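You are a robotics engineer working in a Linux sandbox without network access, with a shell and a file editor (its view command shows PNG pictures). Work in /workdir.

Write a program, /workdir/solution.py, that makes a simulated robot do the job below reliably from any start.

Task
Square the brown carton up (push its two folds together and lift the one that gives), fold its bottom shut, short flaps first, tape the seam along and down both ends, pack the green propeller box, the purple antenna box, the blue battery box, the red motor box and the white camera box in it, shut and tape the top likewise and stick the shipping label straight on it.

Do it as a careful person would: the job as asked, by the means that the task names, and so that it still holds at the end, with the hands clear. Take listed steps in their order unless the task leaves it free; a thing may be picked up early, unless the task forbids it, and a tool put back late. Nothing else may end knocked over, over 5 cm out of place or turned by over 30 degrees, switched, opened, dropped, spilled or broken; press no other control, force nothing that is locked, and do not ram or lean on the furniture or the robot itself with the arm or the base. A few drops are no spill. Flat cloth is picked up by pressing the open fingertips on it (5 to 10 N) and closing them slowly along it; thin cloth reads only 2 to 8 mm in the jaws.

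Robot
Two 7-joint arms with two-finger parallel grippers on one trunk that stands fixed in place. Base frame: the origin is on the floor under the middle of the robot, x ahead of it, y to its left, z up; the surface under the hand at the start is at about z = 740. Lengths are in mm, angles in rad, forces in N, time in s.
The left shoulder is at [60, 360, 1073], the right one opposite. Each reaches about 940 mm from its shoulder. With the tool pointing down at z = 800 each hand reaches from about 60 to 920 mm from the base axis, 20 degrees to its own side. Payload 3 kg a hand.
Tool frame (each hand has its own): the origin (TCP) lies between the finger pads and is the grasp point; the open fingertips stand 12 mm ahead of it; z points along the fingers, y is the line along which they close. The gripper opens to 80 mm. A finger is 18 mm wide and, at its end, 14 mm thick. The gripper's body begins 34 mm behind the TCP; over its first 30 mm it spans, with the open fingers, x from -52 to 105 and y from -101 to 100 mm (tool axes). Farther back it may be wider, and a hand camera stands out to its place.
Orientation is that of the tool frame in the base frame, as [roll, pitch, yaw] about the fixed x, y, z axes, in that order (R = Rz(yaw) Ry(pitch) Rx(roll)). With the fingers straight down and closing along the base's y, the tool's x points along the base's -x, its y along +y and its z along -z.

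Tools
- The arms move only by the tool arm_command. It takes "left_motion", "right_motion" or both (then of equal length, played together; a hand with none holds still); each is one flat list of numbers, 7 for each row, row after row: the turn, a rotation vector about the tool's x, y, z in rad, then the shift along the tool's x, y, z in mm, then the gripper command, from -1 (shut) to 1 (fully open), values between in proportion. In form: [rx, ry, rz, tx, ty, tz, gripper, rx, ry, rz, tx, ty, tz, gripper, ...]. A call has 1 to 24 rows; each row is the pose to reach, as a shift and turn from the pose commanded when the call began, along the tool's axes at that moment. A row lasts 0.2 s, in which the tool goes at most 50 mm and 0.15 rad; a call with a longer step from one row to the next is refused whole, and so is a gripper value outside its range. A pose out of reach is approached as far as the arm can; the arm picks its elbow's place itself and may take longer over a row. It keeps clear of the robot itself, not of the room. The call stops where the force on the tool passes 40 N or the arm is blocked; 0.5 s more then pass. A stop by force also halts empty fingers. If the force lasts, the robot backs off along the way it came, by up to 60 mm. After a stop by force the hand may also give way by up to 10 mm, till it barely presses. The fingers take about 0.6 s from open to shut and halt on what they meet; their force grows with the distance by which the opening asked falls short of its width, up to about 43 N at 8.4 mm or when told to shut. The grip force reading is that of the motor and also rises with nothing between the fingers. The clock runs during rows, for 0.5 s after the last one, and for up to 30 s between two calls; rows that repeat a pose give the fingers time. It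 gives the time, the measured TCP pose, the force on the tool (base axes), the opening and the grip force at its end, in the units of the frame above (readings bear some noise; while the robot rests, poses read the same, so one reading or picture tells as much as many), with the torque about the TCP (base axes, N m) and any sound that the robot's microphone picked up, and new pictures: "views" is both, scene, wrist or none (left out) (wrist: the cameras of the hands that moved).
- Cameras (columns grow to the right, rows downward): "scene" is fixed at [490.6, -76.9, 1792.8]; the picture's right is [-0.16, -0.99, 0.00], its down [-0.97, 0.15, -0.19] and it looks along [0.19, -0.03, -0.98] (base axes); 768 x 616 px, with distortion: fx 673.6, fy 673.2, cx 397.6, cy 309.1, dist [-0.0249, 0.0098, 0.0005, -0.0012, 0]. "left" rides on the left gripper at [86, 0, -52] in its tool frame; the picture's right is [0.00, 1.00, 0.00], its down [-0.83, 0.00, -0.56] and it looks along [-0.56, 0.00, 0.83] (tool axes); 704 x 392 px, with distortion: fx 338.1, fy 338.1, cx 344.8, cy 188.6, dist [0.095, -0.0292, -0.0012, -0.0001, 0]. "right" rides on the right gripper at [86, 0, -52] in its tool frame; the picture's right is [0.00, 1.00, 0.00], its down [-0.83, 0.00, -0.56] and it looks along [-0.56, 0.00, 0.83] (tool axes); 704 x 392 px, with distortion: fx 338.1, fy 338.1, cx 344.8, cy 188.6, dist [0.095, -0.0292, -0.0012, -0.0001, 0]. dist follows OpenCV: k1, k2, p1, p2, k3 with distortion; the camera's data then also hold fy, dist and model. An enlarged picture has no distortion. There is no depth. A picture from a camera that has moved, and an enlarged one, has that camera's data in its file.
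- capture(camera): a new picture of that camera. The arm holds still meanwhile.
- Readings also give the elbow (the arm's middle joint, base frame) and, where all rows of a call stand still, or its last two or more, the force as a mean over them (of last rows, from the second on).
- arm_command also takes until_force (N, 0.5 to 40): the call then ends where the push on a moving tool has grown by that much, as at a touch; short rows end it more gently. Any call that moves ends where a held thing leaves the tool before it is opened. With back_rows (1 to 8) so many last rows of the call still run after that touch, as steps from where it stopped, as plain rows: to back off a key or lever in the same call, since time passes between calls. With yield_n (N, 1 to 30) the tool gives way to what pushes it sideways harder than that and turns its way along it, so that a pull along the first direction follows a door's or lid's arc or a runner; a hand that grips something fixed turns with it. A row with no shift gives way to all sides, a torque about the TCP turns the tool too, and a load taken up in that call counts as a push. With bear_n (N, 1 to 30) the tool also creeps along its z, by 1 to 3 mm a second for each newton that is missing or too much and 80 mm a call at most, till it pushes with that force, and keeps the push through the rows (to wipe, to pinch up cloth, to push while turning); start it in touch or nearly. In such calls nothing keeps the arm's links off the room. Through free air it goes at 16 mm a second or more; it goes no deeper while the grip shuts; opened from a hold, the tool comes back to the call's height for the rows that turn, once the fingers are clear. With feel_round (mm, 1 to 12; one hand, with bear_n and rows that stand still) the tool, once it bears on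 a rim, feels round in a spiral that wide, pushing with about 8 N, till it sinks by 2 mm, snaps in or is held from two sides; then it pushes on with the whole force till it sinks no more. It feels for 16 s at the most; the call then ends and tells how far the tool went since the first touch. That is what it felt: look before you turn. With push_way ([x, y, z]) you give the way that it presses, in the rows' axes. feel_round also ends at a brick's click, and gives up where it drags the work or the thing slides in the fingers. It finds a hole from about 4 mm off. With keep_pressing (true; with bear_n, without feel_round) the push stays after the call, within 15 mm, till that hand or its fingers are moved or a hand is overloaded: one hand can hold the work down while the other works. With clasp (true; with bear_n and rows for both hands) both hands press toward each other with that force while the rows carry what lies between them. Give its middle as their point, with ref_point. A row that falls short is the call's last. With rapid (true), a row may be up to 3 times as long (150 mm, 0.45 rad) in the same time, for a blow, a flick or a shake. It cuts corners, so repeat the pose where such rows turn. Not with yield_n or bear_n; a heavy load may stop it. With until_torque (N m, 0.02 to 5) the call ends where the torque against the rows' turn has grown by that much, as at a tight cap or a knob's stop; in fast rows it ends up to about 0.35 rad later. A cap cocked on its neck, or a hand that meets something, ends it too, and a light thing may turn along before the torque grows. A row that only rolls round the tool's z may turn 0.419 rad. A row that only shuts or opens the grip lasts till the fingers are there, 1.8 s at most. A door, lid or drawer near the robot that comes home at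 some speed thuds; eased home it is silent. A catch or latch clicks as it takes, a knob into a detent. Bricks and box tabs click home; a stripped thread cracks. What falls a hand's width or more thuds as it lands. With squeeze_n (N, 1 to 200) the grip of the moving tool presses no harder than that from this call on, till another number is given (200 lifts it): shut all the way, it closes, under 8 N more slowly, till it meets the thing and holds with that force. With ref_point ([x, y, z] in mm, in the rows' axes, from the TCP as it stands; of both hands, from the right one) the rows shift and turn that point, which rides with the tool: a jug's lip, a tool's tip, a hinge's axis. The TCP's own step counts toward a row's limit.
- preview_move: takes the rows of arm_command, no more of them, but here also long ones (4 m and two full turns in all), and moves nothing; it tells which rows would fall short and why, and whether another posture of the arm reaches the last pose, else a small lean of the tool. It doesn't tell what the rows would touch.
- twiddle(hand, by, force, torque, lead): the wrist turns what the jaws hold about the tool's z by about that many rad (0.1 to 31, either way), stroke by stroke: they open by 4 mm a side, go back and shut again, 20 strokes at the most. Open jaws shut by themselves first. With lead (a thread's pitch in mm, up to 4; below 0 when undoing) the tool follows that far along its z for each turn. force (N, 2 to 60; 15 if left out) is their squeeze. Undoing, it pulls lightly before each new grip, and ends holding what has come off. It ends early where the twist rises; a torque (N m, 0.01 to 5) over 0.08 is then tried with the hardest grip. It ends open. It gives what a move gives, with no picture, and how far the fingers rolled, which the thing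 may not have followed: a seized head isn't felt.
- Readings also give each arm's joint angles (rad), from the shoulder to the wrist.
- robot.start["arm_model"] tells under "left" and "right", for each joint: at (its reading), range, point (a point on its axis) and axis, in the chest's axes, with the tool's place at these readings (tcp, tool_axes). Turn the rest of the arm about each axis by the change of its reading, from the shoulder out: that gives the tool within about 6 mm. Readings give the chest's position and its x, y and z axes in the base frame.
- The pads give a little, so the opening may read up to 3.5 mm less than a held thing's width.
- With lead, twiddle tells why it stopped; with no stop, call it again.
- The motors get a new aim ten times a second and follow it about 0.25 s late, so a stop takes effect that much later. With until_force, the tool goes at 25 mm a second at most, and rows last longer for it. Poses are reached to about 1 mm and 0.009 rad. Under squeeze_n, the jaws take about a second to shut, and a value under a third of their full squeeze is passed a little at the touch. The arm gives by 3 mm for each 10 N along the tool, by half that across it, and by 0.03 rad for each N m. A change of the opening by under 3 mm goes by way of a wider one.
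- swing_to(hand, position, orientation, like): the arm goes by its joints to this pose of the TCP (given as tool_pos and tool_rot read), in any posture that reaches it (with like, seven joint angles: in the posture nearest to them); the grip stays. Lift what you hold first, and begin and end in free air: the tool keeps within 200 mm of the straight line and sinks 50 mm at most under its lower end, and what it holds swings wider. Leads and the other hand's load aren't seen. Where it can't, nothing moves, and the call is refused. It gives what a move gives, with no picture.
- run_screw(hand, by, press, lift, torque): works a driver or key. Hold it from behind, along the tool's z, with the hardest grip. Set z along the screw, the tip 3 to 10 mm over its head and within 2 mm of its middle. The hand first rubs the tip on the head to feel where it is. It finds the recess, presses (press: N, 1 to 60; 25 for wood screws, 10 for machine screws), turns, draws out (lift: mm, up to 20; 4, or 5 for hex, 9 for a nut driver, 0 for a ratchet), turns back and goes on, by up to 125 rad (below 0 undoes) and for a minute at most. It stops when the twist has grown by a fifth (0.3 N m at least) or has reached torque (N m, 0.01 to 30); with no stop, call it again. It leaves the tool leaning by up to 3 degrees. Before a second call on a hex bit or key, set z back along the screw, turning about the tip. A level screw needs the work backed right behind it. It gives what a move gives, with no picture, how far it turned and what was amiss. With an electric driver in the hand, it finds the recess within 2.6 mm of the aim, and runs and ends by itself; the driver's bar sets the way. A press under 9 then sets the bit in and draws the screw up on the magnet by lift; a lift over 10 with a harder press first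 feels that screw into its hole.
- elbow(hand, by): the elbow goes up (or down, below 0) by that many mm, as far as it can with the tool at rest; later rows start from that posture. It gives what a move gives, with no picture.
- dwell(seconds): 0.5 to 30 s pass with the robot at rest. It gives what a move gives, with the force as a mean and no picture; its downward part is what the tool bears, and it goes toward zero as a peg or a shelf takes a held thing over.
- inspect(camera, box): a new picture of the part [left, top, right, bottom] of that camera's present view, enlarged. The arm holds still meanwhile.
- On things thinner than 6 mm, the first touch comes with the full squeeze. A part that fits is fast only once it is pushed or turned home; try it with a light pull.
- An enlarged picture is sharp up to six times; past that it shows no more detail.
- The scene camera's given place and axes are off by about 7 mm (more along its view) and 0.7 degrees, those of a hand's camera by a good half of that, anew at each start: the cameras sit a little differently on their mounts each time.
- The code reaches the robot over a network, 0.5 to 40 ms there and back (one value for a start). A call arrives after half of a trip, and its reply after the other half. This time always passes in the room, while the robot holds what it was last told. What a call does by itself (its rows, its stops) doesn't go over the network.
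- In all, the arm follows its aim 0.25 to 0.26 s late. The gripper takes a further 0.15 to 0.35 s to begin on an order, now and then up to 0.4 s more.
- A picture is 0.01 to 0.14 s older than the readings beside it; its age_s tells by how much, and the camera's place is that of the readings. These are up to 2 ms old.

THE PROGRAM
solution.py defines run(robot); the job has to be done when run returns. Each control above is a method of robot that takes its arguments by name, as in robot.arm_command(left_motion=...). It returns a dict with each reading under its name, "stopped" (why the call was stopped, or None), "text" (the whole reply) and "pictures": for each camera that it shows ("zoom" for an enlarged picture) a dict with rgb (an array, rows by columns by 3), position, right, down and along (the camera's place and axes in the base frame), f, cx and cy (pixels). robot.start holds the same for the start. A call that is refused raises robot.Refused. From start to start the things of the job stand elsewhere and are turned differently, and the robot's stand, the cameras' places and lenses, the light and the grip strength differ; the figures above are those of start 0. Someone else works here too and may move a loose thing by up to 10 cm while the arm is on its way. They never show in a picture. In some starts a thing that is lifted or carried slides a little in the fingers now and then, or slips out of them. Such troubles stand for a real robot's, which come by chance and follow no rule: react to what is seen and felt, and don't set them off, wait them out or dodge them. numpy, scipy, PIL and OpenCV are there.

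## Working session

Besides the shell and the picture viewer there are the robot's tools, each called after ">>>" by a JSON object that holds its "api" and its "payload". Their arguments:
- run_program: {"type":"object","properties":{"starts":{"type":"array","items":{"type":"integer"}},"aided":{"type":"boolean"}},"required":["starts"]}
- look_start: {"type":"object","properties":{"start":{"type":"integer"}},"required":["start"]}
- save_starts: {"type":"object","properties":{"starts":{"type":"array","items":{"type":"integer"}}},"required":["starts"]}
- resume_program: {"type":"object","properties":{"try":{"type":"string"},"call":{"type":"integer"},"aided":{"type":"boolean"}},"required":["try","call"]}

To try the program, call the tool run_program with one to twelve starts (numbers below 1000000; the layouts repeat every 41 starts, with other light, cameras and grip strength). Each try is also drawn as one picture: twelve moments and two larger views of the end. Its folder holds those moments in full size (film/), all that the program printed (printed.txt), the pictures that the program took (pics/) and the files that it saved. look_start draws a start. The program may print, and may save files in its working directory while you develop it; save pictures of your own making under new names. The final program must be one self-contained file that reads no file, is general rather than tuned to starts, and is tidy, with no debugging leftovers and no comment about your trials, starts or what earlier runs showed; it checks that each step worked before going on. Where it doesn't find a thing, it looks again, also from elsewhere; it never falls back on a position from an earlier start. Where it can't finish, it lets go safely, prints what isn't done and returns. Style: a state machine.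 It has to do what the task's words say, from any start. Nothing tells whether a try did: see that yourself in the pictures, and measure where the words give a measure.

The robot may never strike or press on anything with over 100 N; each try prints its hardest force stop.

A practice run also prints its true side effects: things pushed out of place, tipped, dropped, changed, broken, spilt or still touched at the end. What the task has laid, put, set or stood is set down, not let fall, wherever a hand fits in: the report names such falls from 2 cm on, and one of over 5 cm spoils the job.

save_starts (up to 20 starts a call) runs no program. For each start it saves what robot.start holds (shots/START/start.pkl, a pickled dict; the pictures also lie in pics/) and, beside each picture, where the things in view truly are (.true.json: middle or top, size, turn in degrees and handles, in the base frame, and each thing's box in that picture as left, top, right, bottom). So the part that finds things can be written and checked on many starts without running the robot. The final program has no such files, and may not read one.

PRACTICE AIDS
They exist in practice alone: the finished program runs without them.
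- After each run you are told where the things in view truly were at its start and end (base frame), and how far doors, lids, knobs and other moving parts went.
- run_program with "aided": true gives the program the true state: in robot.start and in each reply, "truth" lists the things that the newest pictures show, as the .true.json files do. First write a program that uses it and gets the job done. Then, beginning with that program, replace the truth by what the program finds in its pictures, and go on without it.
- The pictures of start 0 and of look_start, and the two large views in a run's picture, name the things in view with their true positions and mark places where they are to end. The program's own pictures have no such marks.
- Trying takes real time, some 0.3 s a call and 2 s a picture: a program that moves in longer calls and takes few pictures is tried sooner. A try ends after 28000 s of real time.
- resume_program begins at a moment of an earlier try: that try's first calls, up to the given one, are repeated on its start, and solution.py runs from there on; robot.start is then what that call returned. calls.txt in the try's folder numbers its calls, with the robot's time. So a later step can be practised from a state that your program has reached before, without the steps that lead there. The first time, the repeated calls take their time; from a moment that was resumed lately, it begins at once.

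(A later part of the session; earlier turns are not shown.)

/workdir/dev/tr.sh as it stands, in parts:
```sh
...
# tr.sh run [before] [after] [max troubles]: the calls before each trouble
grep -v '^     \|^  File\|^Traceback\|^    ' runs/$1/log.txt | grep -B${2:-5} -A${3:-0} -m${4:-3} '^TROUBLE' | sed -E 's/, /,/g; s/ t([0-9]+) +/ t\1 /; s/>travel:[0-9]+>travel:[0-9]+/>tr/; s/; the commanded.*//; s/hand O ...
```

>>> {"api": "resume_program", "payload": {"try": "runs/054_start17", "call": 134, "aided": true}}

```text
start 17: the program ran to its end; ended at 432 s after 105 calls; force stops 0; side effects: none; picture: runs/072_start17/film.png
truly, at the start (base frame, mm): brown carton middle [580.0, -109.0, 742.0], turned -110.0 degrees; green propeller box middle [504.0, 88.0, 752.0], turned -18.0 degrees; brown carton inside top [538.0, -93.0, 818.0], turned -110.0 degrees; purple antenna box middle [589.0, 206.0, 753.0], turned -1.0 degrees; blue battery box middle [767.0, 91.0, 756.0], turned -18.0 degrees; red motor box middle [648.0, 109.0, 757.0], turned -122.0 degrees; white camera box middle [525.0, 191.0, 756.0], turned 155.0 degrees; shipping label middle [841.0, 127.0, 815.0], turned -92.0 degrees; brown carton front top flap middle [664.0, -139.0, 742.0], turned to 0.0 degrees (shut 90.0, open 0.0); brown carton left top flap middle [670.0, -110.0, 748.0], turned to 0.0 degrees (shut 90.0, open 0.0); brown carton back top flap middle [612.0, -280.0, 751.0], turned to 0.0 degrees (shut 90.0, open 0.0); folded orange t-shirt middle [685.0, 403.0, 792.0], turned -90.0 degrees; brown carton left wall middle [591.0, -80.0, 748.0], turned to 2.0 degrees (shut 90.0, open 0.0); brown carton back wall middle [528.0, -249.0, 751.0], turned to 178.0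 degrees (shut 90.0, open 0.0); folded orange t-shirt middle [685.0, 398.0, 771.0], turned -89.0 degrees; folded orange t-shirt middle [685.0, 404.0, 750.0], turned -91.0 degrees
truly, at the end (base frame, mm): brown carton middle [477.0, -114.0, 866.0], turned -152.0 degrees; green propeller box middle [411.0, 87.0, 752.0], turned 0.0 degrees; brown carton inside top [513.0, -182.0, 911.0], turned -152.0 degrees; purple antenna box middle [589.0, 206.0, 753.0], turned -1.0 degrees; blue battery box middle [767.0, 91.0, 756.0], turned -18.0 degrees; red motor box middle [648.0, 109.0, 757.0], turned -122.0 degrees; white camera box middle [525.0, 191.0, 756.0], turned 155.0 degrees; shipping label middle [841.0, 127.0, 815.0], turned -92.0 degrees; brown carton left bottom flap middle [570.0, -150.0, 911.0], turned to 92.7 degrees (shut 90.0, open 0.0); brown carton right bottom flap middle [450.0, -217.0, 911.0], turned to 93.8 degrees (shut 90.0, open 0.0); brown carton front bottom flap middle [495.0, -148.0, 917.0], turned to 90.4 degrees (shut 90.0, open 0.0); brown carton right wall middle [416.0, -234.0, 866.0], turned to 87.5 degrees (shut 90.0, open 0.0); brown carton left wall middle [604.0, -133.0, 866.0], turned to 87.5 degrees (shut 90.0, open 0.0); brown carton back bottom flap middle [525.0, -219.0, 917.0], turned to 90.1 degrees (shut 90.0, open 0.0); brown carton back wall middle [543.0, -253.0, 866.0], turned to 92.5 degrees (shut 90.0, open 0.0); brown carton right top flap middle [416.0, -234.0, 782.0], turned to -0.0 degrees (shut 90.0, open 0.0)
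truly, parts that move: brown carton front top flap turns from 90 (shut) to 0 (open) degrees: 0 at the start, -2.3 to 1.5 on the way, 0.5 at the end; brown carton left top flap turns from 90 (shut) to 0 (open) degrees: 0 at the start, 0 to 0 on the way, 0 at the end; brown carton back top flap turns from 90 (shut) to 0 (open) degrees: 0 at the start, 0 to 3.7 on the way, 1.1 at the end; brown carton left wall turns from 90 (shut) to 0 (open) degrees: 2 at the start, 2 to 104.5 on the way, 87.5 at the end; brown carton back wall turns from 90 (shut) to 0 (open) degrees: 178 at the start, 75.5 to 178 on the way, 92.5 at the end; brown carton back bottom flap turns from 90 (shut) to 0 (open) degrees: 0 at the start, 0 to 90.4 on the way, 90.1 at the end; brown carton left bottom flap turns from 90 (shut) to 0 (open) degrees: 0 at the start, 0 to 172 on the way, 92.7 at the end; brown carton front bottom flap turns from 90 (shut) to 0 (open) degrees: 0 at the start, 0 to 90.4 on the way, 90.4 at the end
end t 432 calls 239
```

```bash
cd /workdir && grep -v "^     " runs/072_start17/log.txt | sed -E 's/ q\[[^]]*\]//g; s/, /,/g; s/  +/ /g; s/>travel:[0-9]+//g; s/>look:[0-9]+>capture:[0-9]+//; s/; the commanded.*//' | grep -v "fold_longs:\|>roll:" | cut -c1-210; grep "rec gun" runs/072_start17/log.txt
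```

```text
STATE fetch_gun call 136 t 0
137 t245 fetch_gun:2113>locate_carton:1675>pictures_from:1641 | L [500.5,-11.7,1158.3] F[0.0,-0.4,-0.2] o79.8 | R [502.8,-362.4,1156.2] F[0.0,-0.1,0.1] o79.9
138 t245 capture fetch_gun:2113>locate_carton:1675>pictures_from:1642 left
139 t245 capture fetch_gun:2113>locate_carton:1675>pictures_from:1642 right
 FIT inv [502.3,-185.2,26.7] [87,98,52,53] sk3 ev 0.57 cpu 2 true y-154 t90 mid[505.0,-185.5] bbf=52.6 bw=92.6 fbf=53.3 lbf=92.8 lw=87.4 rbf=93.9 rw=87.4
140 t250 fetch_gun:2114>rest:1729 | L [501.6,477.7,1109.5] F[0.5,-0.2,-0.6] o79.8
141 t250 capture fetch_gun:2115>find:1708 right
 REC gun False [802.5,-512.9,8.5] 0 err [999.0] cpu 0.2 true []
142 t254 fetch_gun:2115>find:1711>pictures_from:1641 | R [680.8,-511.7,1098.5] F[0.8,0.8,0.1] o79.9
143 t254 capture fetch_gun:2115>find:1711>pictures_from:1642 right
 MOVE gun Lie(height=29,slope=0,roll=0,tip=0,release=29) high [656.2,-433.7,769.0] [802.5,-512.9,8.5] cpu 0.0
144 t259 fetch_gun:2119>make:1764>reach_for:1718 | R [628.7,-464.9,891.1] F[-0.1,-0.1,0.0] o48.0
145 t259 capture fetch_gun:2119>make:1764>reach_for:1719>find:1708 right
146 t260 fetch_gun:2119>make:1770>pick_up:1732 | R [647.3,-442.3,804.5] F[0.6,-0.4,0.0] o48.0
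147 t261 fetch_gun:2119>make:1770>pick_up:1733 | R [651.5,-440.4,792.8] F[0.0,-0.1,0.5] o48.0
148 t263 fetch_gun:2119>make:1770>pick_up:1734 | R [657.1,-435.5,769.9] F[-1.1,-0.1,3.5] o48.0
149 t264 fetch_gun:2119>make:1770>pick_up:1736>grip:1264 | R [657.4,-434.5,769.3] F[-1.3,0.4,3.0] o22.1
150 t266 fetch_gun:2119>make:1771 | R [657.4,-434.8,818.2] F[0.0,-0.9,-4.2] o22.0
151 t268 fetch_gun:2119>make:1775>set_down:1744>rise:1275 | R [654.4,-437.1,1110.5] F[1.1,-0.3,-3.1] o21.9
152 t270 fetch_gun:2119>make:1775>set_down:1744 | R [767.7,-537.9,804.9] F[-0.1,-0.3,-2.3] o21.9
153 t271 fetch_gun:2119>make:1775>set_down:1745 | R [765.1,-534.7,790.7] F[-0.3,-0.7,-4.2] o21.9
154 t274 fetch_gun:2119>make:1775>set_down:1746>touch:1255 | R [764.6,-536.2,769.3] F[0.1,0.2,-3.2] o21.9 STOP stopped in row 9 (right hand): the force on the tool changed by as much as was asked
155 t275 fetch_gun:2119>make:1775>set_down:1748>grip:1264 | R [764.9,-536.0,769.8] F[-0.1,0.4,1.3] o47.9
156 t276 fetch_gun:2119>make:1775>set_down:1749 | R [751.5,-537.6,806.4] F[-0.2,0.6,1.0] o47.9
157 t277 fetch_gun:2119>make:1777 | R [737.6,-539.5,854.3] F[0.0,0.2,-0.6] o79.7
158 t277 capture fetch_gun:2119>make:1778>find:1708 right
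STATE fetch_gun call 158 t 277
159 t279 fetch_gun:2113>locate_carton:1675>pictures_from:1641>rise:1275 | R [737.9,-541.0,1111.9] F[0.5,-0.1,-0.2] o79.7
160 t283 fetch_gun:2113>locate_carton:1675>pictures_from:1641 | L [501.5,-9.3,1158.1] F[-0.2,0.2,-0.7] o79.8 | R [500.8,-359.7,1155.6] F[0.5,0.5,0.0] o79.7
161 t283 capture fetch_gun:2113>locate_carton:1675>pictures_from:1642 left
162 t283 capture fetch_gun:2113>locate_carton:1675>pictures_from:1642 right
 FIT inv [502.6,-184.9,26.6] [87,0,52,50] sk3 ev 0.53 cpu 3 true y-154 t90 mid[505.0,-185.5] bbf=52.6 bw=92.6 fbf=53.3 lbf=92.8 lw=87.4 rbf=93.9 rw=87.4
163 t289 fetch_gun:2114>rest:1729 | L [498.7,478.3,1107.9] F[0.8,-1.1,0.4] o79.8
164 t289 capture fetch_gun:2115>find:1708 right
 REC gun False [800.7,-512.0,9.0] 0 err [999.0] cpu 0.2 true ([801.0,-513.0,769.0],8.0,0)
165 t293 fetch_gun:2115>find:1711>pictures_from:1641 | R [679.8,-511.9,1097.0] F[0.1,-0.5,0.0] o79.7
166 t293 capture fetch_gun:2115>find:1711>pictures_from:1642 right
STATE fold_longs call 166 t 293
 FIT inv [502.6,-184.8,26.4] [88,0,52,50] sk3 ev 0.53 cpu 3 true y-154 t90 mid[505.0,-185.5] bbf=52.6 bw=92.6 fbf=53.3 lbf=92.8 lw=87.4 rbf=93.9 rw=87.4
STATE take_gun call 185 t 330
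186 t331 take_gun:2032>reach_for:1718>rise:1275 | (l F[-1.0,-0.0,11.0]) | R [661.3,-313.9,1109.9] F[0.8,0.3,-0.3] o6.1
187 t336 take_gun:2032>reach_for:1718 | (l F[-0.0,-1.0,11.0]) | R [764.2,-593.4,885.9] F[-0.1,-0.4,0.2] o60.0
188 t336 capture take_gun:2032>reach_for:1719>find:1708 right
189 t338 take_gun:2036>pick_up:1732 | (l F[-0.0,-0.0,10.0]) | R [752.4,-537.2,802.2] F[0.0,0.1,0.4] o60.0
190 t338 take_gun:2036>pick_up:1733 | (l F[-2.0,-2.0,11.0]) | R [756.5,-537.7,794.2] F[0.6,-0.6,1.4] o60.0
191 t340 take_gun:2036>pick_up:1734 | (l F[0.0,-0.0,13.0]) | R [765.3,-536.6,770.0] F[-1.5,-0.2,2.5] o60.0
192 t342 take_gun:2036>pick_up:1736>grip:1264 | (l F[-0.0,0.0,10.0]) | R [764.8,-536.9,769.9] F[-0.6,0.6,0.7] o21.7
193 t346 take_gun:2037 | (l F[0.0,-0.0,12.0]) | R [603.6,-350.5,959.7] F[1.0,-0.1,-4.4] o21.7
STATE tape call 193 t 346
194 t349 tape:2066 | (l F[-0.0,-0.0,10.0]) | R [625.1,-127.9,1053.7] F[0.8,0.0,-4.2] o21.7
195 t350 tape:2068 | (l F[-0.0,-0.0,10.0]) | R [620.0,-130.3,1053.0] F[0.2,0.5,-4.7] o21.7
202 t360 tape:2072 | (l F[-0.0,-0.0,11.0]) | R [622.8,-127.7,1125.6] F[-1.2,-0.3,-4.5] o21.8
203 t362 tape:2074>touch:1255 | R [623.7,-127.6,1111.7] F[0.1,-0.3,-3.7] o21.8 TEXT heard: rip STOP stopped in row 7 (right hand): the force on the tool changed by as much as was asked
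208 t373 tape:2081 | L [485.6,-127.7,948.9] F[-0.9,-0.3,0.4] o49.8 | (r F[1.0,1.0,6.0])
209 t374 tape:2083 | L [487.5,-125.7,942.4] F[-0.1,0.1,0.3] o49.8 | (r F[0.0,0.0,5.0])
210 t375 tape:2084 | L [488.2,-127.2,931.3] F[0.3,0.5,14.2] o49.8 | (r F[1.0,-1.0,6.0])
216 t392 tape:2088 | (l F[0.0,-0.0,13.0]) | R [250.7,-313.2,1012.8] F[0.8,-0.3,-3.6] o21.8
226 t408 tape:2092 | (l F[2.0,1.0,13.0]) | R [347.9,-263.5,1044.6] F[-0.6,-1.2,-3.2] o22.3 TEXT heard: snap
227 t409 tape:2095 | (l F[3.0,2.0,14.0]) | R [316.9,-279.6,1044.5] F[0.0,-0.6,-4.0] o22.2
STATE put_gun call 227 t 409
228 t414 put_gun:2101 | (l F[2.0,1.0,13.0]) | R [711.6,-479.0,877.2] F[0.0,-0.1,-3.5] o21.6
229 t416 put_gun:2101 | (l F[2.0,1.0,14.0]) | R [763.2,-538.0,792.8] F[0.6,-0.2,-2.8] o21.6
230 t417 put_gun:2102>set_down:1745 | (l F[2.0,2.0,14.0]) | R [764.4,-535.3,789.9] F[0.3,0.8,-3.6] o21.6
231 t419 put_gun:2102>set_down:1746>touch:1255 | R [763.8,-534.7,769.9] F[-0.5,-0.6,-2.3] o21.6 STOP stopped in row 9 (right hand): the force on the tool changed by as much as was asked
232 t421 put_gun:2102>set_down:1748>grip:1264 | R [764.8,-534.2,770.2] F[0.1,0.3,0.2] o60.0
233 t421 put_gun:2102>set_down:1749 | R [751.4,-535.3,807.0] F[-0.8,-0.3,-1.1] o60.0
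234 t423 put_gun:2103 | L [442.8,-36.7,1039.1] F[-0.1,-0.3,0.2] o49.9
STATE check_tape call 234 t 423
235 t425 check_tape:2125>pictures_from:1641>rise:1275 | L [444.2,-36.3,1110.4] F[0.7,-0.3,0.2] o49.9 | R [750.6,-535.3,1111.8] F[-0.1,0.5,-0.1] o60.0
236 t430 check_tape:2125>pictures_from:1641 | L [580.5,-34.2,1109.3] F[-0.3,-0.2,-0.9] o80.2 | R [456.4,-371.6,1107.6] F[0.0,0.6,0.5] o79.8
237 t432 check_tape:2125>pictures_from:1641 | L [607.6,-33.0,1068.7] F[-0.5,-0.6,-0.8] o80.2 | R [400.2,-341.2,1062.8] F[0.2,0.4,-0.6] o79.8
238 t432 capture check_tape:2125>pictures_from:1642 left
239 t432 capture check_tape:2125>pictures_from:1642 right
 FIT inv [508.8,-182.1,29.3] [90,90,90,90] sk3 ev 0.58 cpu 1 true y-152 t90 mid[510.0,-183.5] bbf=90.1 bw=92.5 fbf=90.4 lbf=92.7 lw=87.5 rbf=93.8 rw=87.5
 tape_cover 0.95
 tape_cover 1.00
 tape_cover 1.00
 tape_cover 1.00
     rec gun True [670.9, -392.5, 46.6] 0 err [-1.1, 2.5, 0.6] cpu 1.1 true ([672.0, -395.0, 769.0], 46.0, 0)
     rec gun True [671.0, -392.6, 47.1] 0 err [-1.0, 2.4, 1.1] cpu 0.2 true ([672.0, -395.0, 769.0], 46.0, 0)
     rec gun True [800.7, -512.0, 9.0] 0 err [-0.3, 1.0, 1.0] cpu 0.3 true ([801.0, -513.0, 769.0], 8.0, 0)
     rec gun True [801.6, -510.2, 9.0] 0 err [0.6, 2.8, 1.0] cpu 0.2 true ([801.0, -513.0, 769.0], 8.0, 0)
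     rec gun True [801.0, -511.9, 9.3] 0 err [-0.0, 1.1, 1.3] cpu 0.2 true ([801.0, -513.0, 769.0], 8.0, 0)
```

View /workdir/runs/072_start17/film.png

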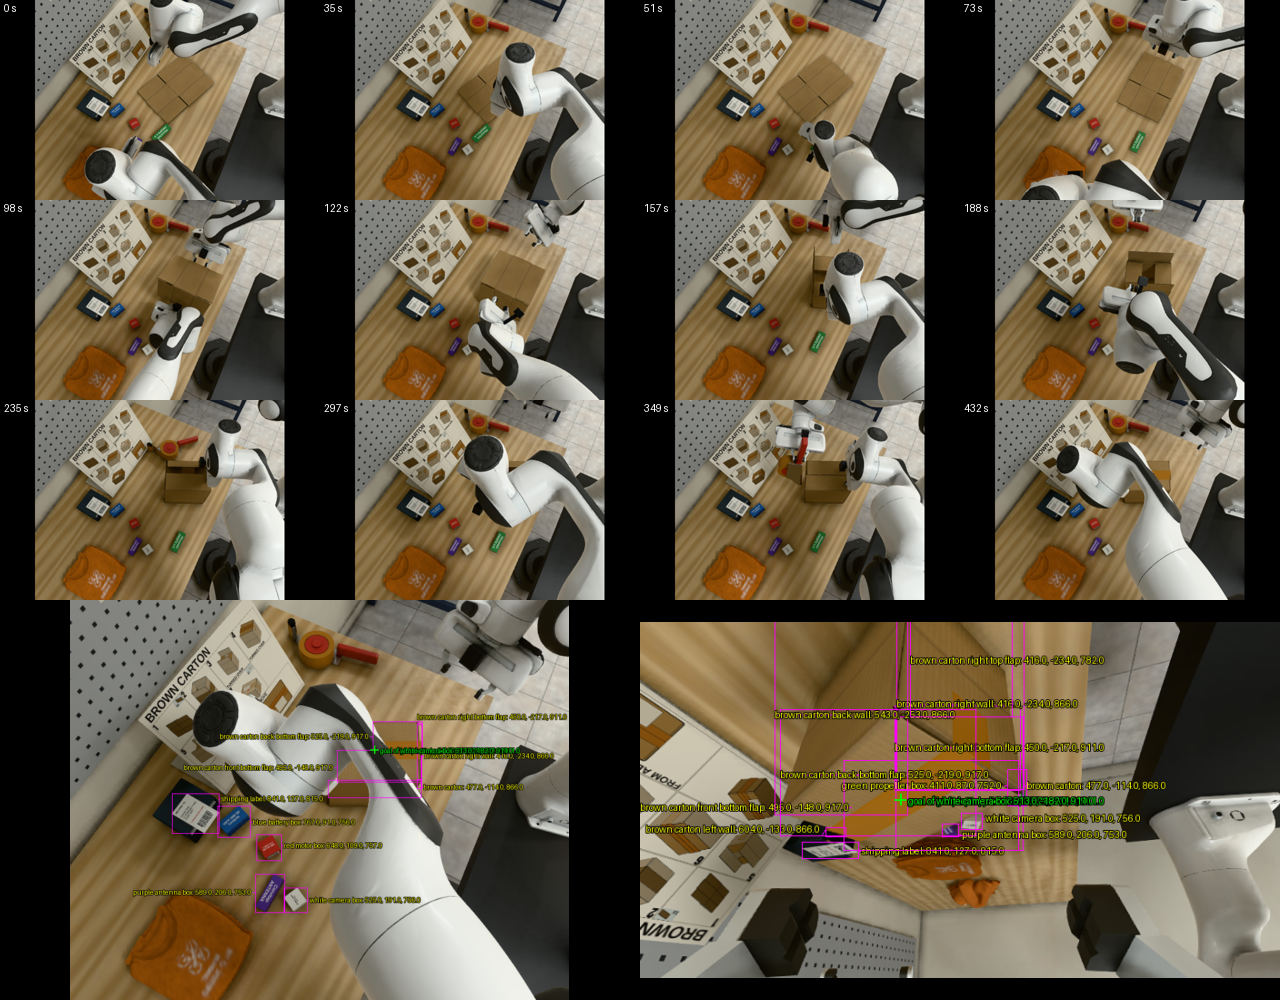

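```bash
cd /workdir && wc -l src/* && cat src/70*
```

```text
   139 src/10_geometry.py
   144 src/20_shapes.py
   524 src/30_vision.py
   350 src/40_paths.py
   180 src/50_arms.py
   237 src/60_planning.py
   682 src/70_job.py
  2256 total

# ---------------------------------------------------------------- the job

SURVEY = [{hand: Pose(np.array([540, y, HIGH + 20]), rot(X, 8 * SIDE[hand]) @ downward(-90 * SIDE[hand]), 80)
           for hand, y in zip(HANDS, ys)} for ys in ((400, -630), (130, -330))]
FACE = {'inverted': 'bottom', 'upright': 'top'}
STEPS = ['square the carton', 'shut the bottom', 'tape the bottom', *(f'pack the {name} box' for name in BOXES),
         'shut the top', 'tape the top', 'stick the label']
# Where to go on after trouble, if not with the same state, and how often a state may run for one step of the job.
RESUME = {'slide': 'clear', 'square': 'assess', 'stand': 'assess', 'flip': 'assess', 'take_gun': 'fetch_gun',
          'tape': 'fetch_gun', 'put_gun': 'fetch_gun', 'stick': 'rub'}
PATIENCE = {'clear': 20, 'pack': 12, 'fetch_gun': 14, 'take_gun': 8, 'slide': 6, 'fold_longs': 6}
Carton = namedtuple('Carton', 'attitude place flaps skew', defaults=[(0, 0, 0, 0), 0.0])


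def sure(fit):
    return fit is not None and fit.edges > .4 and fit.colour > .3 and fit.seen > .35


class Job:
    """The state machine: each state is a method that gives the name of the next one."""

    def __init__(self, robot):
        self.robot, self.arms, self.table = robot, Arms(robot), Table()
        self.eyes = Eyes(robot, self.arms)
        self.carton = None
        self.squaring_place = self.route = self.gun_way = None
        self.loads = {}             # per hand, the pose at which it can set down what it holds
        self.clasping = False
        self.look_alike = {}        # per box, the area of its colour that the carton shows without it
        self.todo = list(STEPS)
        self.visits = Counter()

    def run(self, state='survey'):
        while state:
            self.visits[state, self.todo[0]] += 1
            if self.visits[state, self.todo[0]] > PATIENCE.get(state, 4):
                break
            try:
                state = getattr(self, state)()
            except (Trouble, self.robot.Refused) as trouble:
                print(f'{state}: {trouble}')
                self.let_go()
                state = RESUME.get(state, state)
        self.let_go()
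        print('Not done: ' + ', '.join(self.todo) if self.todo else 'The job is done.')

    def finished(self, step):
        if step in self.todo:
            self.todo.remove(step)

    # ------------------------------------------------------------ looking

    def carton_blocks(self):
        if self.carton.attitude == 'flat':
            return placed(flat_shape().hull, self.carton.place)
        return placed(carton_shape(self.carton.attitude, self.carton.flaps, self.carton.skew).blocks, self.carton.place)

    def travel(self, **poses):
        self.arms.travel(poses, HIGH if self.carton.attitude == 'inverted' else LOW_WAY)

    def pictures_from(self, **poses):
        self.travel(**poses)
        return [self.eyes.look(hand) for hand in poses]

    def watch_pose(self, hand, side_on=None):
        """From the hand's side at the carton, with the wrist turned as it is unless told otherwise."""
        if side_on is None:
            side_on = self.arms.pose(hand).axes[:, 0] @ (SIDE[hand] * Y - Z) < -.5
        axes = sideways(hand, 70) if side_on else downward(-90 * SIDE[hand], -16)
        middle = {'flat': TABLE, 'lying': TABLE + 80, 'inverted': TABLE + 150, 'upright': TABLE + 90}
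        return drawn_in(hand, gaze(self.carton.place(z=middle[self.carton.attitude]), axes, 400))

    def fit_carton(self, views, carton, radius):
        """The carton as these views show it near a guess, and the evidence for it."""
        if carton.attitude == 'flat':
            fit = (find_large(flat_shape(), views, carton.place, radius, np.arange(-180, 180, 6)) if radius
                   else find_near(flat_shape(), views, carton.place))
            return carton._replace(place=fit.place), fit.edges - .1
        fit, flaps, skew = find_carton(views, *carton, radius)
        return Carton(carton.attitude, fit.place, flaps, skew), fit.edges

    def glance(self, views):
        """Correct the carton's place by views taken in the midst of the work, if they show it well. Gives that place."""
        carton, evidence = self.fit_carton(views, self.carton, 0)
        if evidence > .28:
            self.carton = self.carton._replace(place=carton.place)
        return self.carton.place

    def locate_carton(self, views=None, others=()):
        """Find the carton, which may also be in one of some other states. Looks from elsewhere if need be.

        An open carton shows most edges of a shut one too, so the shut one has to match clearly better.
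        """
        for attempt in range(3):
            if attempt or not views:
                views = self.pictures_from(**{hand: self.watch_pose(hand, (None, False, True)[attempt]) for hand in HANDS})
            for radius in (0, 130):
                carton, evidence = max((self.fit_carton(views, guess, radius) for guess in (self.carton, *others)),
                                       key=lambda found: found[1] - .1 * (found[0].flaps == SHUT))
                if evidence > .3:
                    self.carton = carton
                    return views
        raise Trouble('the carton is not to be seen')

    def recognise(self, name, views):
        """Note where these views show a loose thing. Tells whether they do."""
        table, screens = self.table, self.carton_blocks() if self.carton.attitude != 'flat' else ()
        last = table.places.get(name)
        fits = {table.lies.get(name): last and find_near(table.shape(name), views, last, screens)}
        if name == 'gun' and (table.lies[name] != READY or not sure(fits[READY])):
            fits = {lie: find_gun(views, lie, screens) for lie in GUN_LIES}
        elif name == 'feeder' and not sure(fits[None]):
            fits = {None: find_feeder(views)}
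        elif name in BOXES and not sure(fits[table.lies[name]]):
            length, width, height = BOXES[name]
            for size in ((length, width, height), (length, height, width)):
                if not any(map(sure, fits.values())):
                    fits[size] = find_box(views, name, size, screens)
        lies = [lie for lie in fits if sure(fits[lie])]
        if lies:
            table.lies[name] = max(lies, key=lambda lie: fits[lie].edges)
            table.places[name] = fits[table.lies[name]].place
        return bool(lies)

    def find(self, name, hand):
        """Look for a thing from where the hand is, then from farther off and from other sides."""
        point = self.table.places[name](z=TABLE) if name in self.table.places else np.array([620, 100, TABLE])
        poses = [drawn_in(hand, gaze(point, downward(azimuth * SIDE[hand]), 460)) for azimuth in (0, -90)]
        if self.recognise(name, [self.eyes.look(hand)]):
            return
        for pose in poses + [poses_of_both[hand] for poses_of_both in SURVEY]:
            if self.recognise(name, self.pictures_from(**{hand: pose})):
                return
        raise Trouble(f'the {name} thing is not to be seen')

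    def reach_for(self, name, hand, pose, offset):
        """Bring a hand near its pose at a thing and look again. Gives the corrected pose, or None if the thing has moved."""
        before, lie, near = self.table.places[name], self.table.lies.get(name), pose.shifted(offset)
        self.travel(**{hand: near})
        self.find(name, hand)
        now = self.table.places[name]
        stayed = now.gap(before) < 10 and abs(wrap(now.yaw - before.yaw)) < 8 and self.table.lies.get(name) == lie
        there = np.linalg.norm(self.arms.pose(hand).point - near.point) < 25
        return pose.carried(before, now) if stayed and there else None

    # ------------------------------------------------------------ handling

    def rest(self, hand):
        if np.linalg.norm(self.arms.pose(hand).point - REST[hand].point) > 20:
            self.travel(**{hand: REST[hand]})

    def pick_up(self, hand, pose, width, squeeze):
        self.arms.go(hand, pose.back(35))
        self.arms.go(hand, pose.back(25))
        if self.arms.go(hand, pose, until_force=8, step=5, loaded=True):
            raise Trouble('something is in the way of the fingers')
        if abs(self.arms.grip(hand, 0, squeeze_n=squeeze) + 1.5 - width) > 5:
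            raise Trouble(f'the fingers shut to {self.arms.opening(hand):.0f} mm instead of {width} mm')
        self.loads[hand] = pose

    def set_down(self, hand, from_afar=True):
        pose = self.loads[hand]
        held = pose.opened(None)
        if from_afar:
            self.travel(**{hand: held.shifted(35 * Z)})
        self.arms.go(hand, held.shifted(22 * Z))
        self.arms.touch(hand, held.shifted(-8 * Z), 4)
        del self.loads[hand]
        self.arms.grip(hand, pose.opening)
        self.arms.go(hand, self.arms.pose(hand).back(40).opened(None))

    def press_and_slide(self, hand, path, force, step):
        """Set the fingertips on a thing and take it along."""
        self.arms.go(hand, path[0].shifted(12 * Z))
        if not self.arms.touch(hand, path[0].shifted(-10 * Z), 3):
            raise Trouble('the fingers found nothing to press on')
        sunk = (self.arms.pose(hand).point - path[0].point) * Z
        self.arms.bear(hand, [pose.shifted(sunk) for pose in path[:1] * 4 + path[1:]], -Z, force, step=step, turn=4)
        self.arms.go(hand, self.arms.pose(hand).shifted(30 * Z).opened(None))

    def make(self, move):
        """Lift or drag a thing to another place, and look where it has come to lie."""
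        name, hand = move.name, move.hand
        self.rest('right' if hand == 'left' else 'left')
        start = self.reach_for(name, hand, move.start, -(130 if name == 'gun' else 70) * move.start.axes[:, 2])
        if start is None:
            return
        if move.way == 'dragged':
            self.press_and_slide(hand, [start, move.end], 10 if name == 'gun' else 4, 5)
        else:
            self.pick_up(hand, start, start.opening - 24, 200 if name == 'gun' else 25)
            self.arms.go(hand, start.shifted(50 * Z).opened(None), step=20, loaded=True)
            self.loads[hand] = move.end
            if move.way == 'low':
                self.arms.go(hand, move.end.shifted(40 * Z).opened(None), step=30)
            self.set_down(hand, from_afar=move.way == 'high')
        self.table.places[name] = move.place
        self.arms.go(hand, drawn_in(hand, move.end.back(90).opened(80)))
        self.find(name, hand)

    def carry(self, pose_of, half, start, end, lift):
        """Clasp the carton between both hands and set it down anew; start and end are (place, height, twist)."""
        def both(stages, **options):
            self.arms.move({hand: [pose_of(hand, half + gap, z + up, twist).within(place)
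                                   for (place, z, twist), gap, up in stages] for hand in HANDS}, **options)

        def on_the_way(share):
            """The wrists turn best while the hands are square to the trunk."""
            place = start[0].toward(end[0], share)
            return (place._replace(yaw=place.yaw * max(0, 1 - 2 * np.sin(np.pi * share))), lift,
                    start[2] + (end[2] - start[2]) * share)

        self.travel(**{hand: pose_of(hand, half + 60, start[1] + 110, start[2]).within(start[0]) for hand in HANDS})
        both([(start, 45, 40), (start, 30, 0)])
        both([(start, 18, 0)])
        both([(start, -4.5, 0)] * 3, step=6, loaded=True)
        if (self.arms.force('left') - self.arms.force('right')) @ start[0].axes[:, 1] < 4:
            raise Trouble('the hands do not hold the carton')
        self.clasping = True
        both([(on_the_way(share), -4.5, 0) for share in np.linspace(0, 1, 13)] + [(end, -4.5, 8)], step=25, loaded=True)
        both([(end, -4.5, 0)], step=4, loaded=True)
        self.clasping = False
        both([(end, 20, 0), (end, 50, 30)], step=20, loaded=True)
        both([(end, 75, 70), ((end[0]._replace(yaw=0), *end[1:]), 130, 200)])

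    def let_go(self):
        """Set down whatever is held, and take both hands clear."""
        arms = self.arms

        def unclasp():
            arms.move({hand: [arms.aim[hand].shifted(-130 * Z)] for hand in HANDS}, until_force=5, step=5, loaded=True)

        def withdraw(hand):
            arms.go(hand, drawn_in(hand, arms.pose(hand).back(25).shifted(10 * Z).opened(None)))

        def unload(hand):
            if hand in self.loads and arms.opening(hand) > 8:
                arms.rise([hand], HIGH + 60 if self.carton.attitude == 'inverted' else HIGH)
                self.set_down(hand)
            self.loads.pop(hand, None)
            arms.grip(hand, max(arms.opening(hand), 12))

        actions = [unclasp] if self.clasping else []
        actions += [functools.partial(action, hand) for action in (withdraw, unload) for hand in HANDS[::-1]]
        self.clasping = False
        for action in actions + [functools.partial(arms.travel, {hand: REST[hand]}) for hand in ('right', 'left', 'right')]:
            try:
                action()
            except (Trouble, self.robot.Refused) as trouble:
                print(f'while letting go: {trouble}')

    # ------------------------------------------------------------ states

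    def survey(self):
        """Calibrate the hands' cameras, find everything and choose where to work."""
        eyes, table = self.eyes, self.table
        mounted = {hand: eyes.mount(hand) for hand in HANDS}
        views = {hand: [] for hand in HANDS}
        for poses in SURVEY:
            self.arms.travel(poses)
            for hand in HANDS:
                mounted[hand] = mounted[hand] or eyes.mount(hand)
                views[hand].append(eyes.look(hand))
        for hand in HANDS:
            eyes.learn_wood(hand, views[hand])
        flat = find_large(flat_shape(), [views['left'][1], *views['right']], Place(620, -220, 0), 250,
                          np.arange(-180, 180, 6)).place
        self.carton = Carton('flat', flat)
        from_sides = self.locate_carton()
        flat = self.carton.place
        from_front = self.pictures_from(**{hand: gaze(flat(z=TABLE) + 135 * SIDE[hand] * Y, downward(), 400)
                                           for hand in HANDS})
        for hand, *pair in zip(HANDS, from_sides, from_front):
            views[hand] += pair
            eyes.trim(hand, views[hand], flat_shape(), flat)
        self.locate_carton(from_sides + from_front)
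        overview = views['left'][:2] + views['right'][:2]
        table.edge = find_table_edge(overview)
        table.places['board'] = find_large(table.shape('board'), [*overview[1:], *from_front], Place(880, -250, 0), 200,
                                           np.arange(-35, 36, 4)).place
        table.places['shirts'] = find_large(table.shape('shirts'), views['left'][:1], Place(700, 350, 0), 200, [0]).place
< truncated lines 292-427 >
...s[hand][1:2] for hand in hands})
            arms.move({hand: paths[hand][2:3] for hand in hands}, step=15)
            if arms.move({hand: paths[hand][3:] for hand in hands}, step=15, loaded=True, until_force=22):
                raise Trouble('the long flaps do not go down')

        if attitude == 'upright' and min(flaps[2:]) < -25:
            hold = [pose.within(place) for pose in holding_path()]
            self.travel(left=hold[0], right=paths['right'][0])
            arms.go('left', hold[1])
            arms.go('left', *hold[2:], step=8)
            close('right')
            arms.go('left', hold[0].shifted(place.axes @ [0, 100, 30]), loaded=True)
            close('left')
        else:
            close(*HANDS)
        arms.go('left', *(long_flap_pose('left', attitude, *stage).within(place)
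                          for stage in ((70, 45), (45, 45), (20, 45), (0, 45, 15), (0, 130, 60))), loaded=True)
        self.carton = self.carton._replace(flaps=(90, 90, 90, 50))
        place = self.glance(self.pictures_from(left=self.watch_pose('left', True)))
        self.travel(left=catching_pose(attitude, 0, 110, 70).within(place))
        arms.go('left', catching_pose(attitude, 0, 10, 50).within(place))
        arms.go('left', catching_pose(attitude, 0, 10).within(place))
        arms.go('left', *(catching_pose(attitude, angle).within(place) for angle in range(0, 91, 10)), step=8, loaded=True)
        arms.go('right', *(long_flap_pose('right', attitude, *stage).within(place)
                           for stage in ((70, 45), (45, 45), (20, 45), (0, 45, 15), (0, 130, 90))), loaded=True)
        arms.go('left', straddle_pose(attitude).within(place), step=3, turn=3, loaded=True)
        if not 4 < arms.force('left')[2] < 30:
            raise Trouble('the left hand does not hold the flaps down')
        self.carton = self.carton._replace(flaps=SHUT)
        self.finished(f'shut the {FACE[attitude]}')
        return 'take_gun'

    def take_gun(self):
        table, (attitude, place, _, _) = self.table, self.carton
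        if table.lies['gun'] != READY or table.room_at_gun(place) < -25:
            raise Trouble('the gun cannot be taken as it lies')
        grasp = self.reach_for('gun', 'right', gun_grasp().within(table.places['gun']), np.array([0, -60, 120]))
        if grasp is None:
            return 'take_gun'
        self.gun_way = table.choose_gun_way(grasp, place, attitude, self.carton_blocks())
        self.pick_up('right', grasp, 22, 200)
        self.arms.go('right', *self.gun_way, step=30, loaded=True)
        return 'tape'

    def tape(self):
        """Roll the tape up the far end, along the seam and down the near end, and cut it."""
        arms, (attitude, place, _, _) = self.arms, self.carton
        lengthwise = place.axes[:, 0]

        def roller(x, up, lean, y=0.0):
            return gun_pose(x, top_of(attitude) + up, lean, y).within(place)

        def roll(stages, way, force, give, depth):
            """Go through some stages, as deep along a way as gives a force or as the grip bears. Gives that depth."""
            for stage in stages:
                opening = arms.opening('right')
                for _ in range(8):
                    arms.go('right', *[roller(*stage).shifted(way * depth)] * 3, step=8, turn=3.5, loaded=True)
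                    push = (weight - arms.force('right')) @ way
                    if arms.opening('right') > 27:
                        raise Trouble('the gun is caught')
                    if arms.opening('right') > opening + .55:
                        break
                    depth += np.clip((force - push) * give, -2.5, 2.5)
                    if push > min(force - 1, 4.6):
                        break
                else:
                    raise Trouble('the roller does not meet the carton')
            return depth

        arms.go('right', drawn_in('right', roller(70, 70, 0, -150)), roller(FAR_WALL + 20, 35, FAR_LEAN),
                roller(FAR_WALL + 20, -10, FAR_LEAN), roller(FAR_WALL + 16, -WALL_TAPE, FAR_LEAN))
        arms.go('right', *[roller(FAR_WALL + 10, -WALL_TAPE, FAR_LEAN)] * 4)
        weight = arms.force('right')
        slip = 3 - roll([(FAR_WALL, -WALL_TAPE, FAR_LEAN)], -lengthwise, 3.3, 1, 1)
        roll([(FAR_WALL, up, FAR_LEAN) for up in (-WALL_TAPE, -30, -11)], -lengthwise, 6, 1.2, 5.5 - slip)
        arms.go('right', *(roller(x + slip, up, lean) for x, up, lean in (
            (FAR_WALL - 3, 0, FAR_LEAN), (FAR_WALL, 12, FAR_LEAN), (112, 24, -7), (99, 24, 0))), step=6, loaded=True)
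        if not arms.touch('right', roller(99 + slip, 0, 0), 5):
            raise Trouble('the roller does not meet the carton')
        top = (roller(0, ROLLER_RADIUS, 0).point - arms.pose('right').point)[2] + 1
        before_left_hand = place.local(arms.pose('left').point)[0] + 100
        top = roll([(x, ROLLER_RADIUS, 0) for x in np.linspace(99 + slip, before_left_hand, 4)], -Z, 9, .4, top)

        held = arms.pose('left').opened(None)
        arms.go('left', held.shifted(30 * Z), held.shifted(place.axes @ [-20, 120, 60]),
                *(steady_pose(attitude, *stage).within(place) for stage in ((50, 60), (20,))))
        arms.go('left', steady_pose(attitude, 10).within(place))
        arms.go('left', steady_pose(attitude, -9).within(place), step=5, loaded=True)

        for x, lean, force in ((-25, -14, 8), (-50, -28, 7), (-76, -40, 6), (-102, -50, 6)):
            top = roll([(x + slip, ROLLER_RADIUS, lean)], -Z, force, .5, top)
        arms.go('right', *(roller(x + slip, ROLLER_RADIUS - top - down, lean)
                           for x, down, lean in ((-108, 0, -50), (-117, -1, -52), (-131, 0, -60), (-131, 19, NEAR_LEAN))), step=5, loaded=True)
        wall = roll([(-FAR_WALL, up, NEAR_LEAN) for up in (-11, -29, -WALL_TAPE)], lengthwise, 5.6, .6, slip - 1)
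        for depth in (-4, 6):
            arms.go('right', roller(wall + depth - FAR_WALL, -WALL_TAPE, CUTTING_LEAN), turn=3, loaded=True, until_force=8)
            if 'snap' in arms.reply['text']:
                break
        arms.go('right', roller(-FAR_WALL - 30, -WALL_TAPE, CUTTING_LEAN), step=6, loaded=True)
        return 'put_gun'

    def put_gun(self):
        attitude, place = self.carton[:2]
        aside = gun_pose(-FAR_WALL - 25, top_of(attitude) - WALL_TAPE, -20, -135).within(place)
        self.arms.go('right', aside, *self.gun_way[::-1], step=30)
        self.set_down('right', from_afar=False)
        self.arms.go('left', *(steady_pose(attitude, *stage).within(place) for stage in ((20,), (100, 100))), loaded=True)
        return 'check_tape'

    def fetch_gun(self):
        """After trouble with the gun, see where it lies and bring it home."""
        table, step = self.table, self.todo[0]
        onward = 'check_tape' if self.visits['put_gun', step] else 'fold_longs'
        if self.visits['fetch_gun', step] == PATIENCE['fetch_gun']:
            print('The gun is not back in its place.')
            return onward
        self.locate_carton(others=[self.carton._replace(flaps=AJAR)])
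        self.rest('left')
        self.find('gun', 'right')
        here, home = table.places['gun'], table.gun_home
        if table.lies['gun'] == READY and here.gap(home) < 30 and abs(wrap(here.yaw - home.yaw)) < 15:
            return onward
        self.make(table.gun_move(self.carton_blocks()))
        return 'fetch_gun'

    def check_tape(self):
        attitude, place = self.carton[:2]
        top = top_of(attitude)
        views = self.pictures_from(**{hand: gaze(place(70 * SIDE[hand], 0, top - 20),
                                                 downward(place.yaw - 90 * SIDE[hand] - 45, -25), 290) for hand in HANDS})
        self.locate_carton(views)
        covers = []
        for hand, view in zip(HANDS, views):
            seam = np.array([(x * SIDE[hand], 0, top) for x in range(0, 96, 5)], float)
            end = np.array([(108.6 * SIDE[hand], 0, top - down) for down in range(15, 46, 3)], float)
            covers += [tape_cover(view, self.carton.place, points) for points in (seam, end)]
        if min(covers) < .5 and self.visits['put_gun', self.todo[0]] < 2:
            return 'fold_longs'
        if min(covers) < .5:
            print(f'The tape on the {FACE[attitude]} may have a gap.')
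        self.finished(f'tape the {FACE[attitude]}')
        return 'flip' if attitude == 'inverted' else 'peel'

    def flip(self):
        """Turn the carton over, its taped bottom down."""
        self.carry(flip_pose, HALF_SHORT + CARD / 2, (self.carton.place, MIDDLE['inverted'] - FLIP_OFFSET, -180),
                   (self.table.spot, MIDDLE['upright'] + FLIP_OFFSET, 0), TABLE + 185)
        self.carton = Carton('upright', self.table.spot)
        return 'assess'

    def spread(self):
        place = self.carton.place
        self.travel(**{hand: spreading_path(hand)[0].within(place) for hand in HANDS})
        self.arms.both(lambda hand: spreading_path(hand)[1:2], place)
        self.arms.both(lambda hand: spreading_path(hand)[2:3], place)
        self.arms.both(lambda hand: spreading_path(hand)[3:], place, step=15, loaded=True)
        self.carton = self.carton._replace(flaps=SPREAD)
        self.locate_carton()
        return 'pack' if max(self.carton.flaps[2:]) < -55 else 'spread'

    def pack(self):
        """See what is in the carton, and put the next box in."""
        arms, table = self.arms, self.table
        above = gaze(self.carton.place(z=TABLE + 20), downward(self.carton.place.yaw, 22), 330)
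        views = self.pictures_from(left=above, right=self.watch_pose('right', True))
        self.locate_carton(views)
        self.carton = self.carton._replace(flaps=SPREAD)
        for name in table.loose_boxes():
            area = area_inside(views[0], name, self.carton.place)
            if area - self.look_alike.setdefault(name, area) < .35 * np.prod(BOXES[name][:2]):
                break
            self.finished(f'pack the {name} box')
            del table.places[name]
        else:
            return 'fold_shorts'
        grasp = table.packing_grasp(name, table.places[name], self.carton.place)
        if not grasp:
            self.make(table.rearrangement([name], functools.partial(table.packing_grasp, carton=self.carton.place),
                                          self.carton_blocks()))
            return 'pack'
        pose = self.reach_for(name, 'left', grasp, -70 * grasp.axes[:, 2])
        if pose is None:
            return 'pack'
        width = pose.opening - 24
        self.pick_up('left', pose, width, 25)
        arms.go('left', pose.shifted(60 * Z).opened(None), step=20, loaded=True)
        _, x, y = PACKING[name]
        inside = Pose(np.array([x, y, TABLE + 72]), downward(0 if x > 0 else -180))
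        self.travel(left=inside.within(self.carton.place).raised(TABLE + 250))
        inside = inside.within(self.glance([self.eyes.look(hand) for hand in HANDS]))
        arms.go('left', inside.shifted(110 * Z))
        arms.go('left', inside, until_force=4, step=5)
        if arms.pose('left').point[2] > inside.point[2] + 16:
            raise Trouble(f'the {name} box does not go down into the carton')
        if arms.opening('left') > width / 2:
            self.look_alike[name] = 0
        del self.loads['left']
        arms.grip('left', width + 5)
        arms.go('left', inside.shifted(170 * Z), step=25, loaded=True)
        return 'pack'

    def peel(self):
        """Pinch the label's free end and draw it off the feeder."""
        arms = self.arms
        self.rest('right')
        pose = label_pinch_pose().within(self.table.places['feeder'])
        pose = self.reach_for('feeder', 'left', pose, 50 * Z - 50 * pose.axes[:, 2])
        if pose is None:
            return 'peel'
        feeder = self.table.places['feeder']
        arms.go('left', pose.back(45))
        arms.go('left', pose.back(30))
        arms.go('left', pose, step=8, loaded=True)
        arms.go('left', pose.shifted(5 * Z), loaded=True)
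        arms.go('left', *(pose.shifted(up * Z).opened(0) for up in (5, 6, 8, 9, 10, 10, 10)), squeeze_n=200, loaded=True)
        arms.go('left', *(pose.shifted(feeder.axes @ [x, 0, up]).opened(0) for x, up in ((0, 15), (5, 35), (-5, 70), (-20, 120))),
                step=6, loaded=True)
        left_behind = feeder.all(circle(20, 0, LABEL_HEIGHT, 20))
        if self.eyes.look('left').colour_at('white', left_behind).mean() > .5:
            raise Trouble('the label is still on the feeder')
        return 'stick'

    def stick(self):
        """Lay the label on, far end first; the right hand holds it there while the left one lets go."""
        arms = self.arms
        self.travel(left=label_laying_pose(0, 150).within(self.carton.place), right=self.watch_pose('right', True))
        place = self.glance([self.eyes.look(hand) for hand in HANDS])
        arms.go('left', label_laying_pose(0, 95).within(place))
        arms.go('left', *(label_laying_pose(*stage).within(place)
                          for stage in ((0, 69), (-10, 58), (-19, 44), (-26, 30), (-30, 21), (-32, 15))), step=5)
        press = fingertip([42, 18, top_of('upright')], sideways('right', 51), 4, -9).within(place)
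        arms.go('right', press.shifted(place.axes @ [0, -80, 60]), press.shifted(15 * Z))
        arms.go('right', press.shifted(8 * Z))
        arms.go('right', press.shifted(-4 * Z), step=3, loaded=True)
        arms.go('left', *[label_laying_pose(-32, 17, 10).within(place)] * 4,
                label_laying_pose(-65, 20).within(place), step=3, loaded=True)
        leaving = label_laying_pose(-80, 120).within(place)
        arms.go('left', leaving, leaving.shifted([50, 200, 50]), loaded=True)
        arms.go('right', press.shifted(15 * Z), press.shifted(place.axes @ [0, -150, 100]), loaded=True)
        return 'rub'

    def rub(self):
        """Press the label on all along, and see that it lies straight."""
        top = top_of('upright')
        views = self.locate_carton()
        place = self.carton.place
        label = find_large(label_shape(top), views, place.moved(0, 38), 40, np.arange(-20, 21, 4))
        if label.colour < .3:
            self.arms.grip('left', 0)
            return 'stick'
        dabs = [fingertip([x, 0, top], DOWN, 20).within(label.place) for x in (38, 19, 0, -19, -38)]
        self.travel(left=dabs[0].shifted(40 * Z), right=self.watch_pose('right', True))
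        for dab in dabs:
            self.arms.go('left', dab.shifted(10 * Z))
            self.arms.go('left', *[dab.shifted(-4 * Z)] * 3, dab.shifted(10 * Z), step=4, loaded=True)
        views = self.locate_carton()
        label = find_near(label_shape(top), views, label.place)
        if sure(label) and abs(wrap(label.place.yaw - self.carton.place.yaw, 180)) < 6:
            self.finished('stick the label')
        return None


def run(robot):
    Job(robot).run()
```

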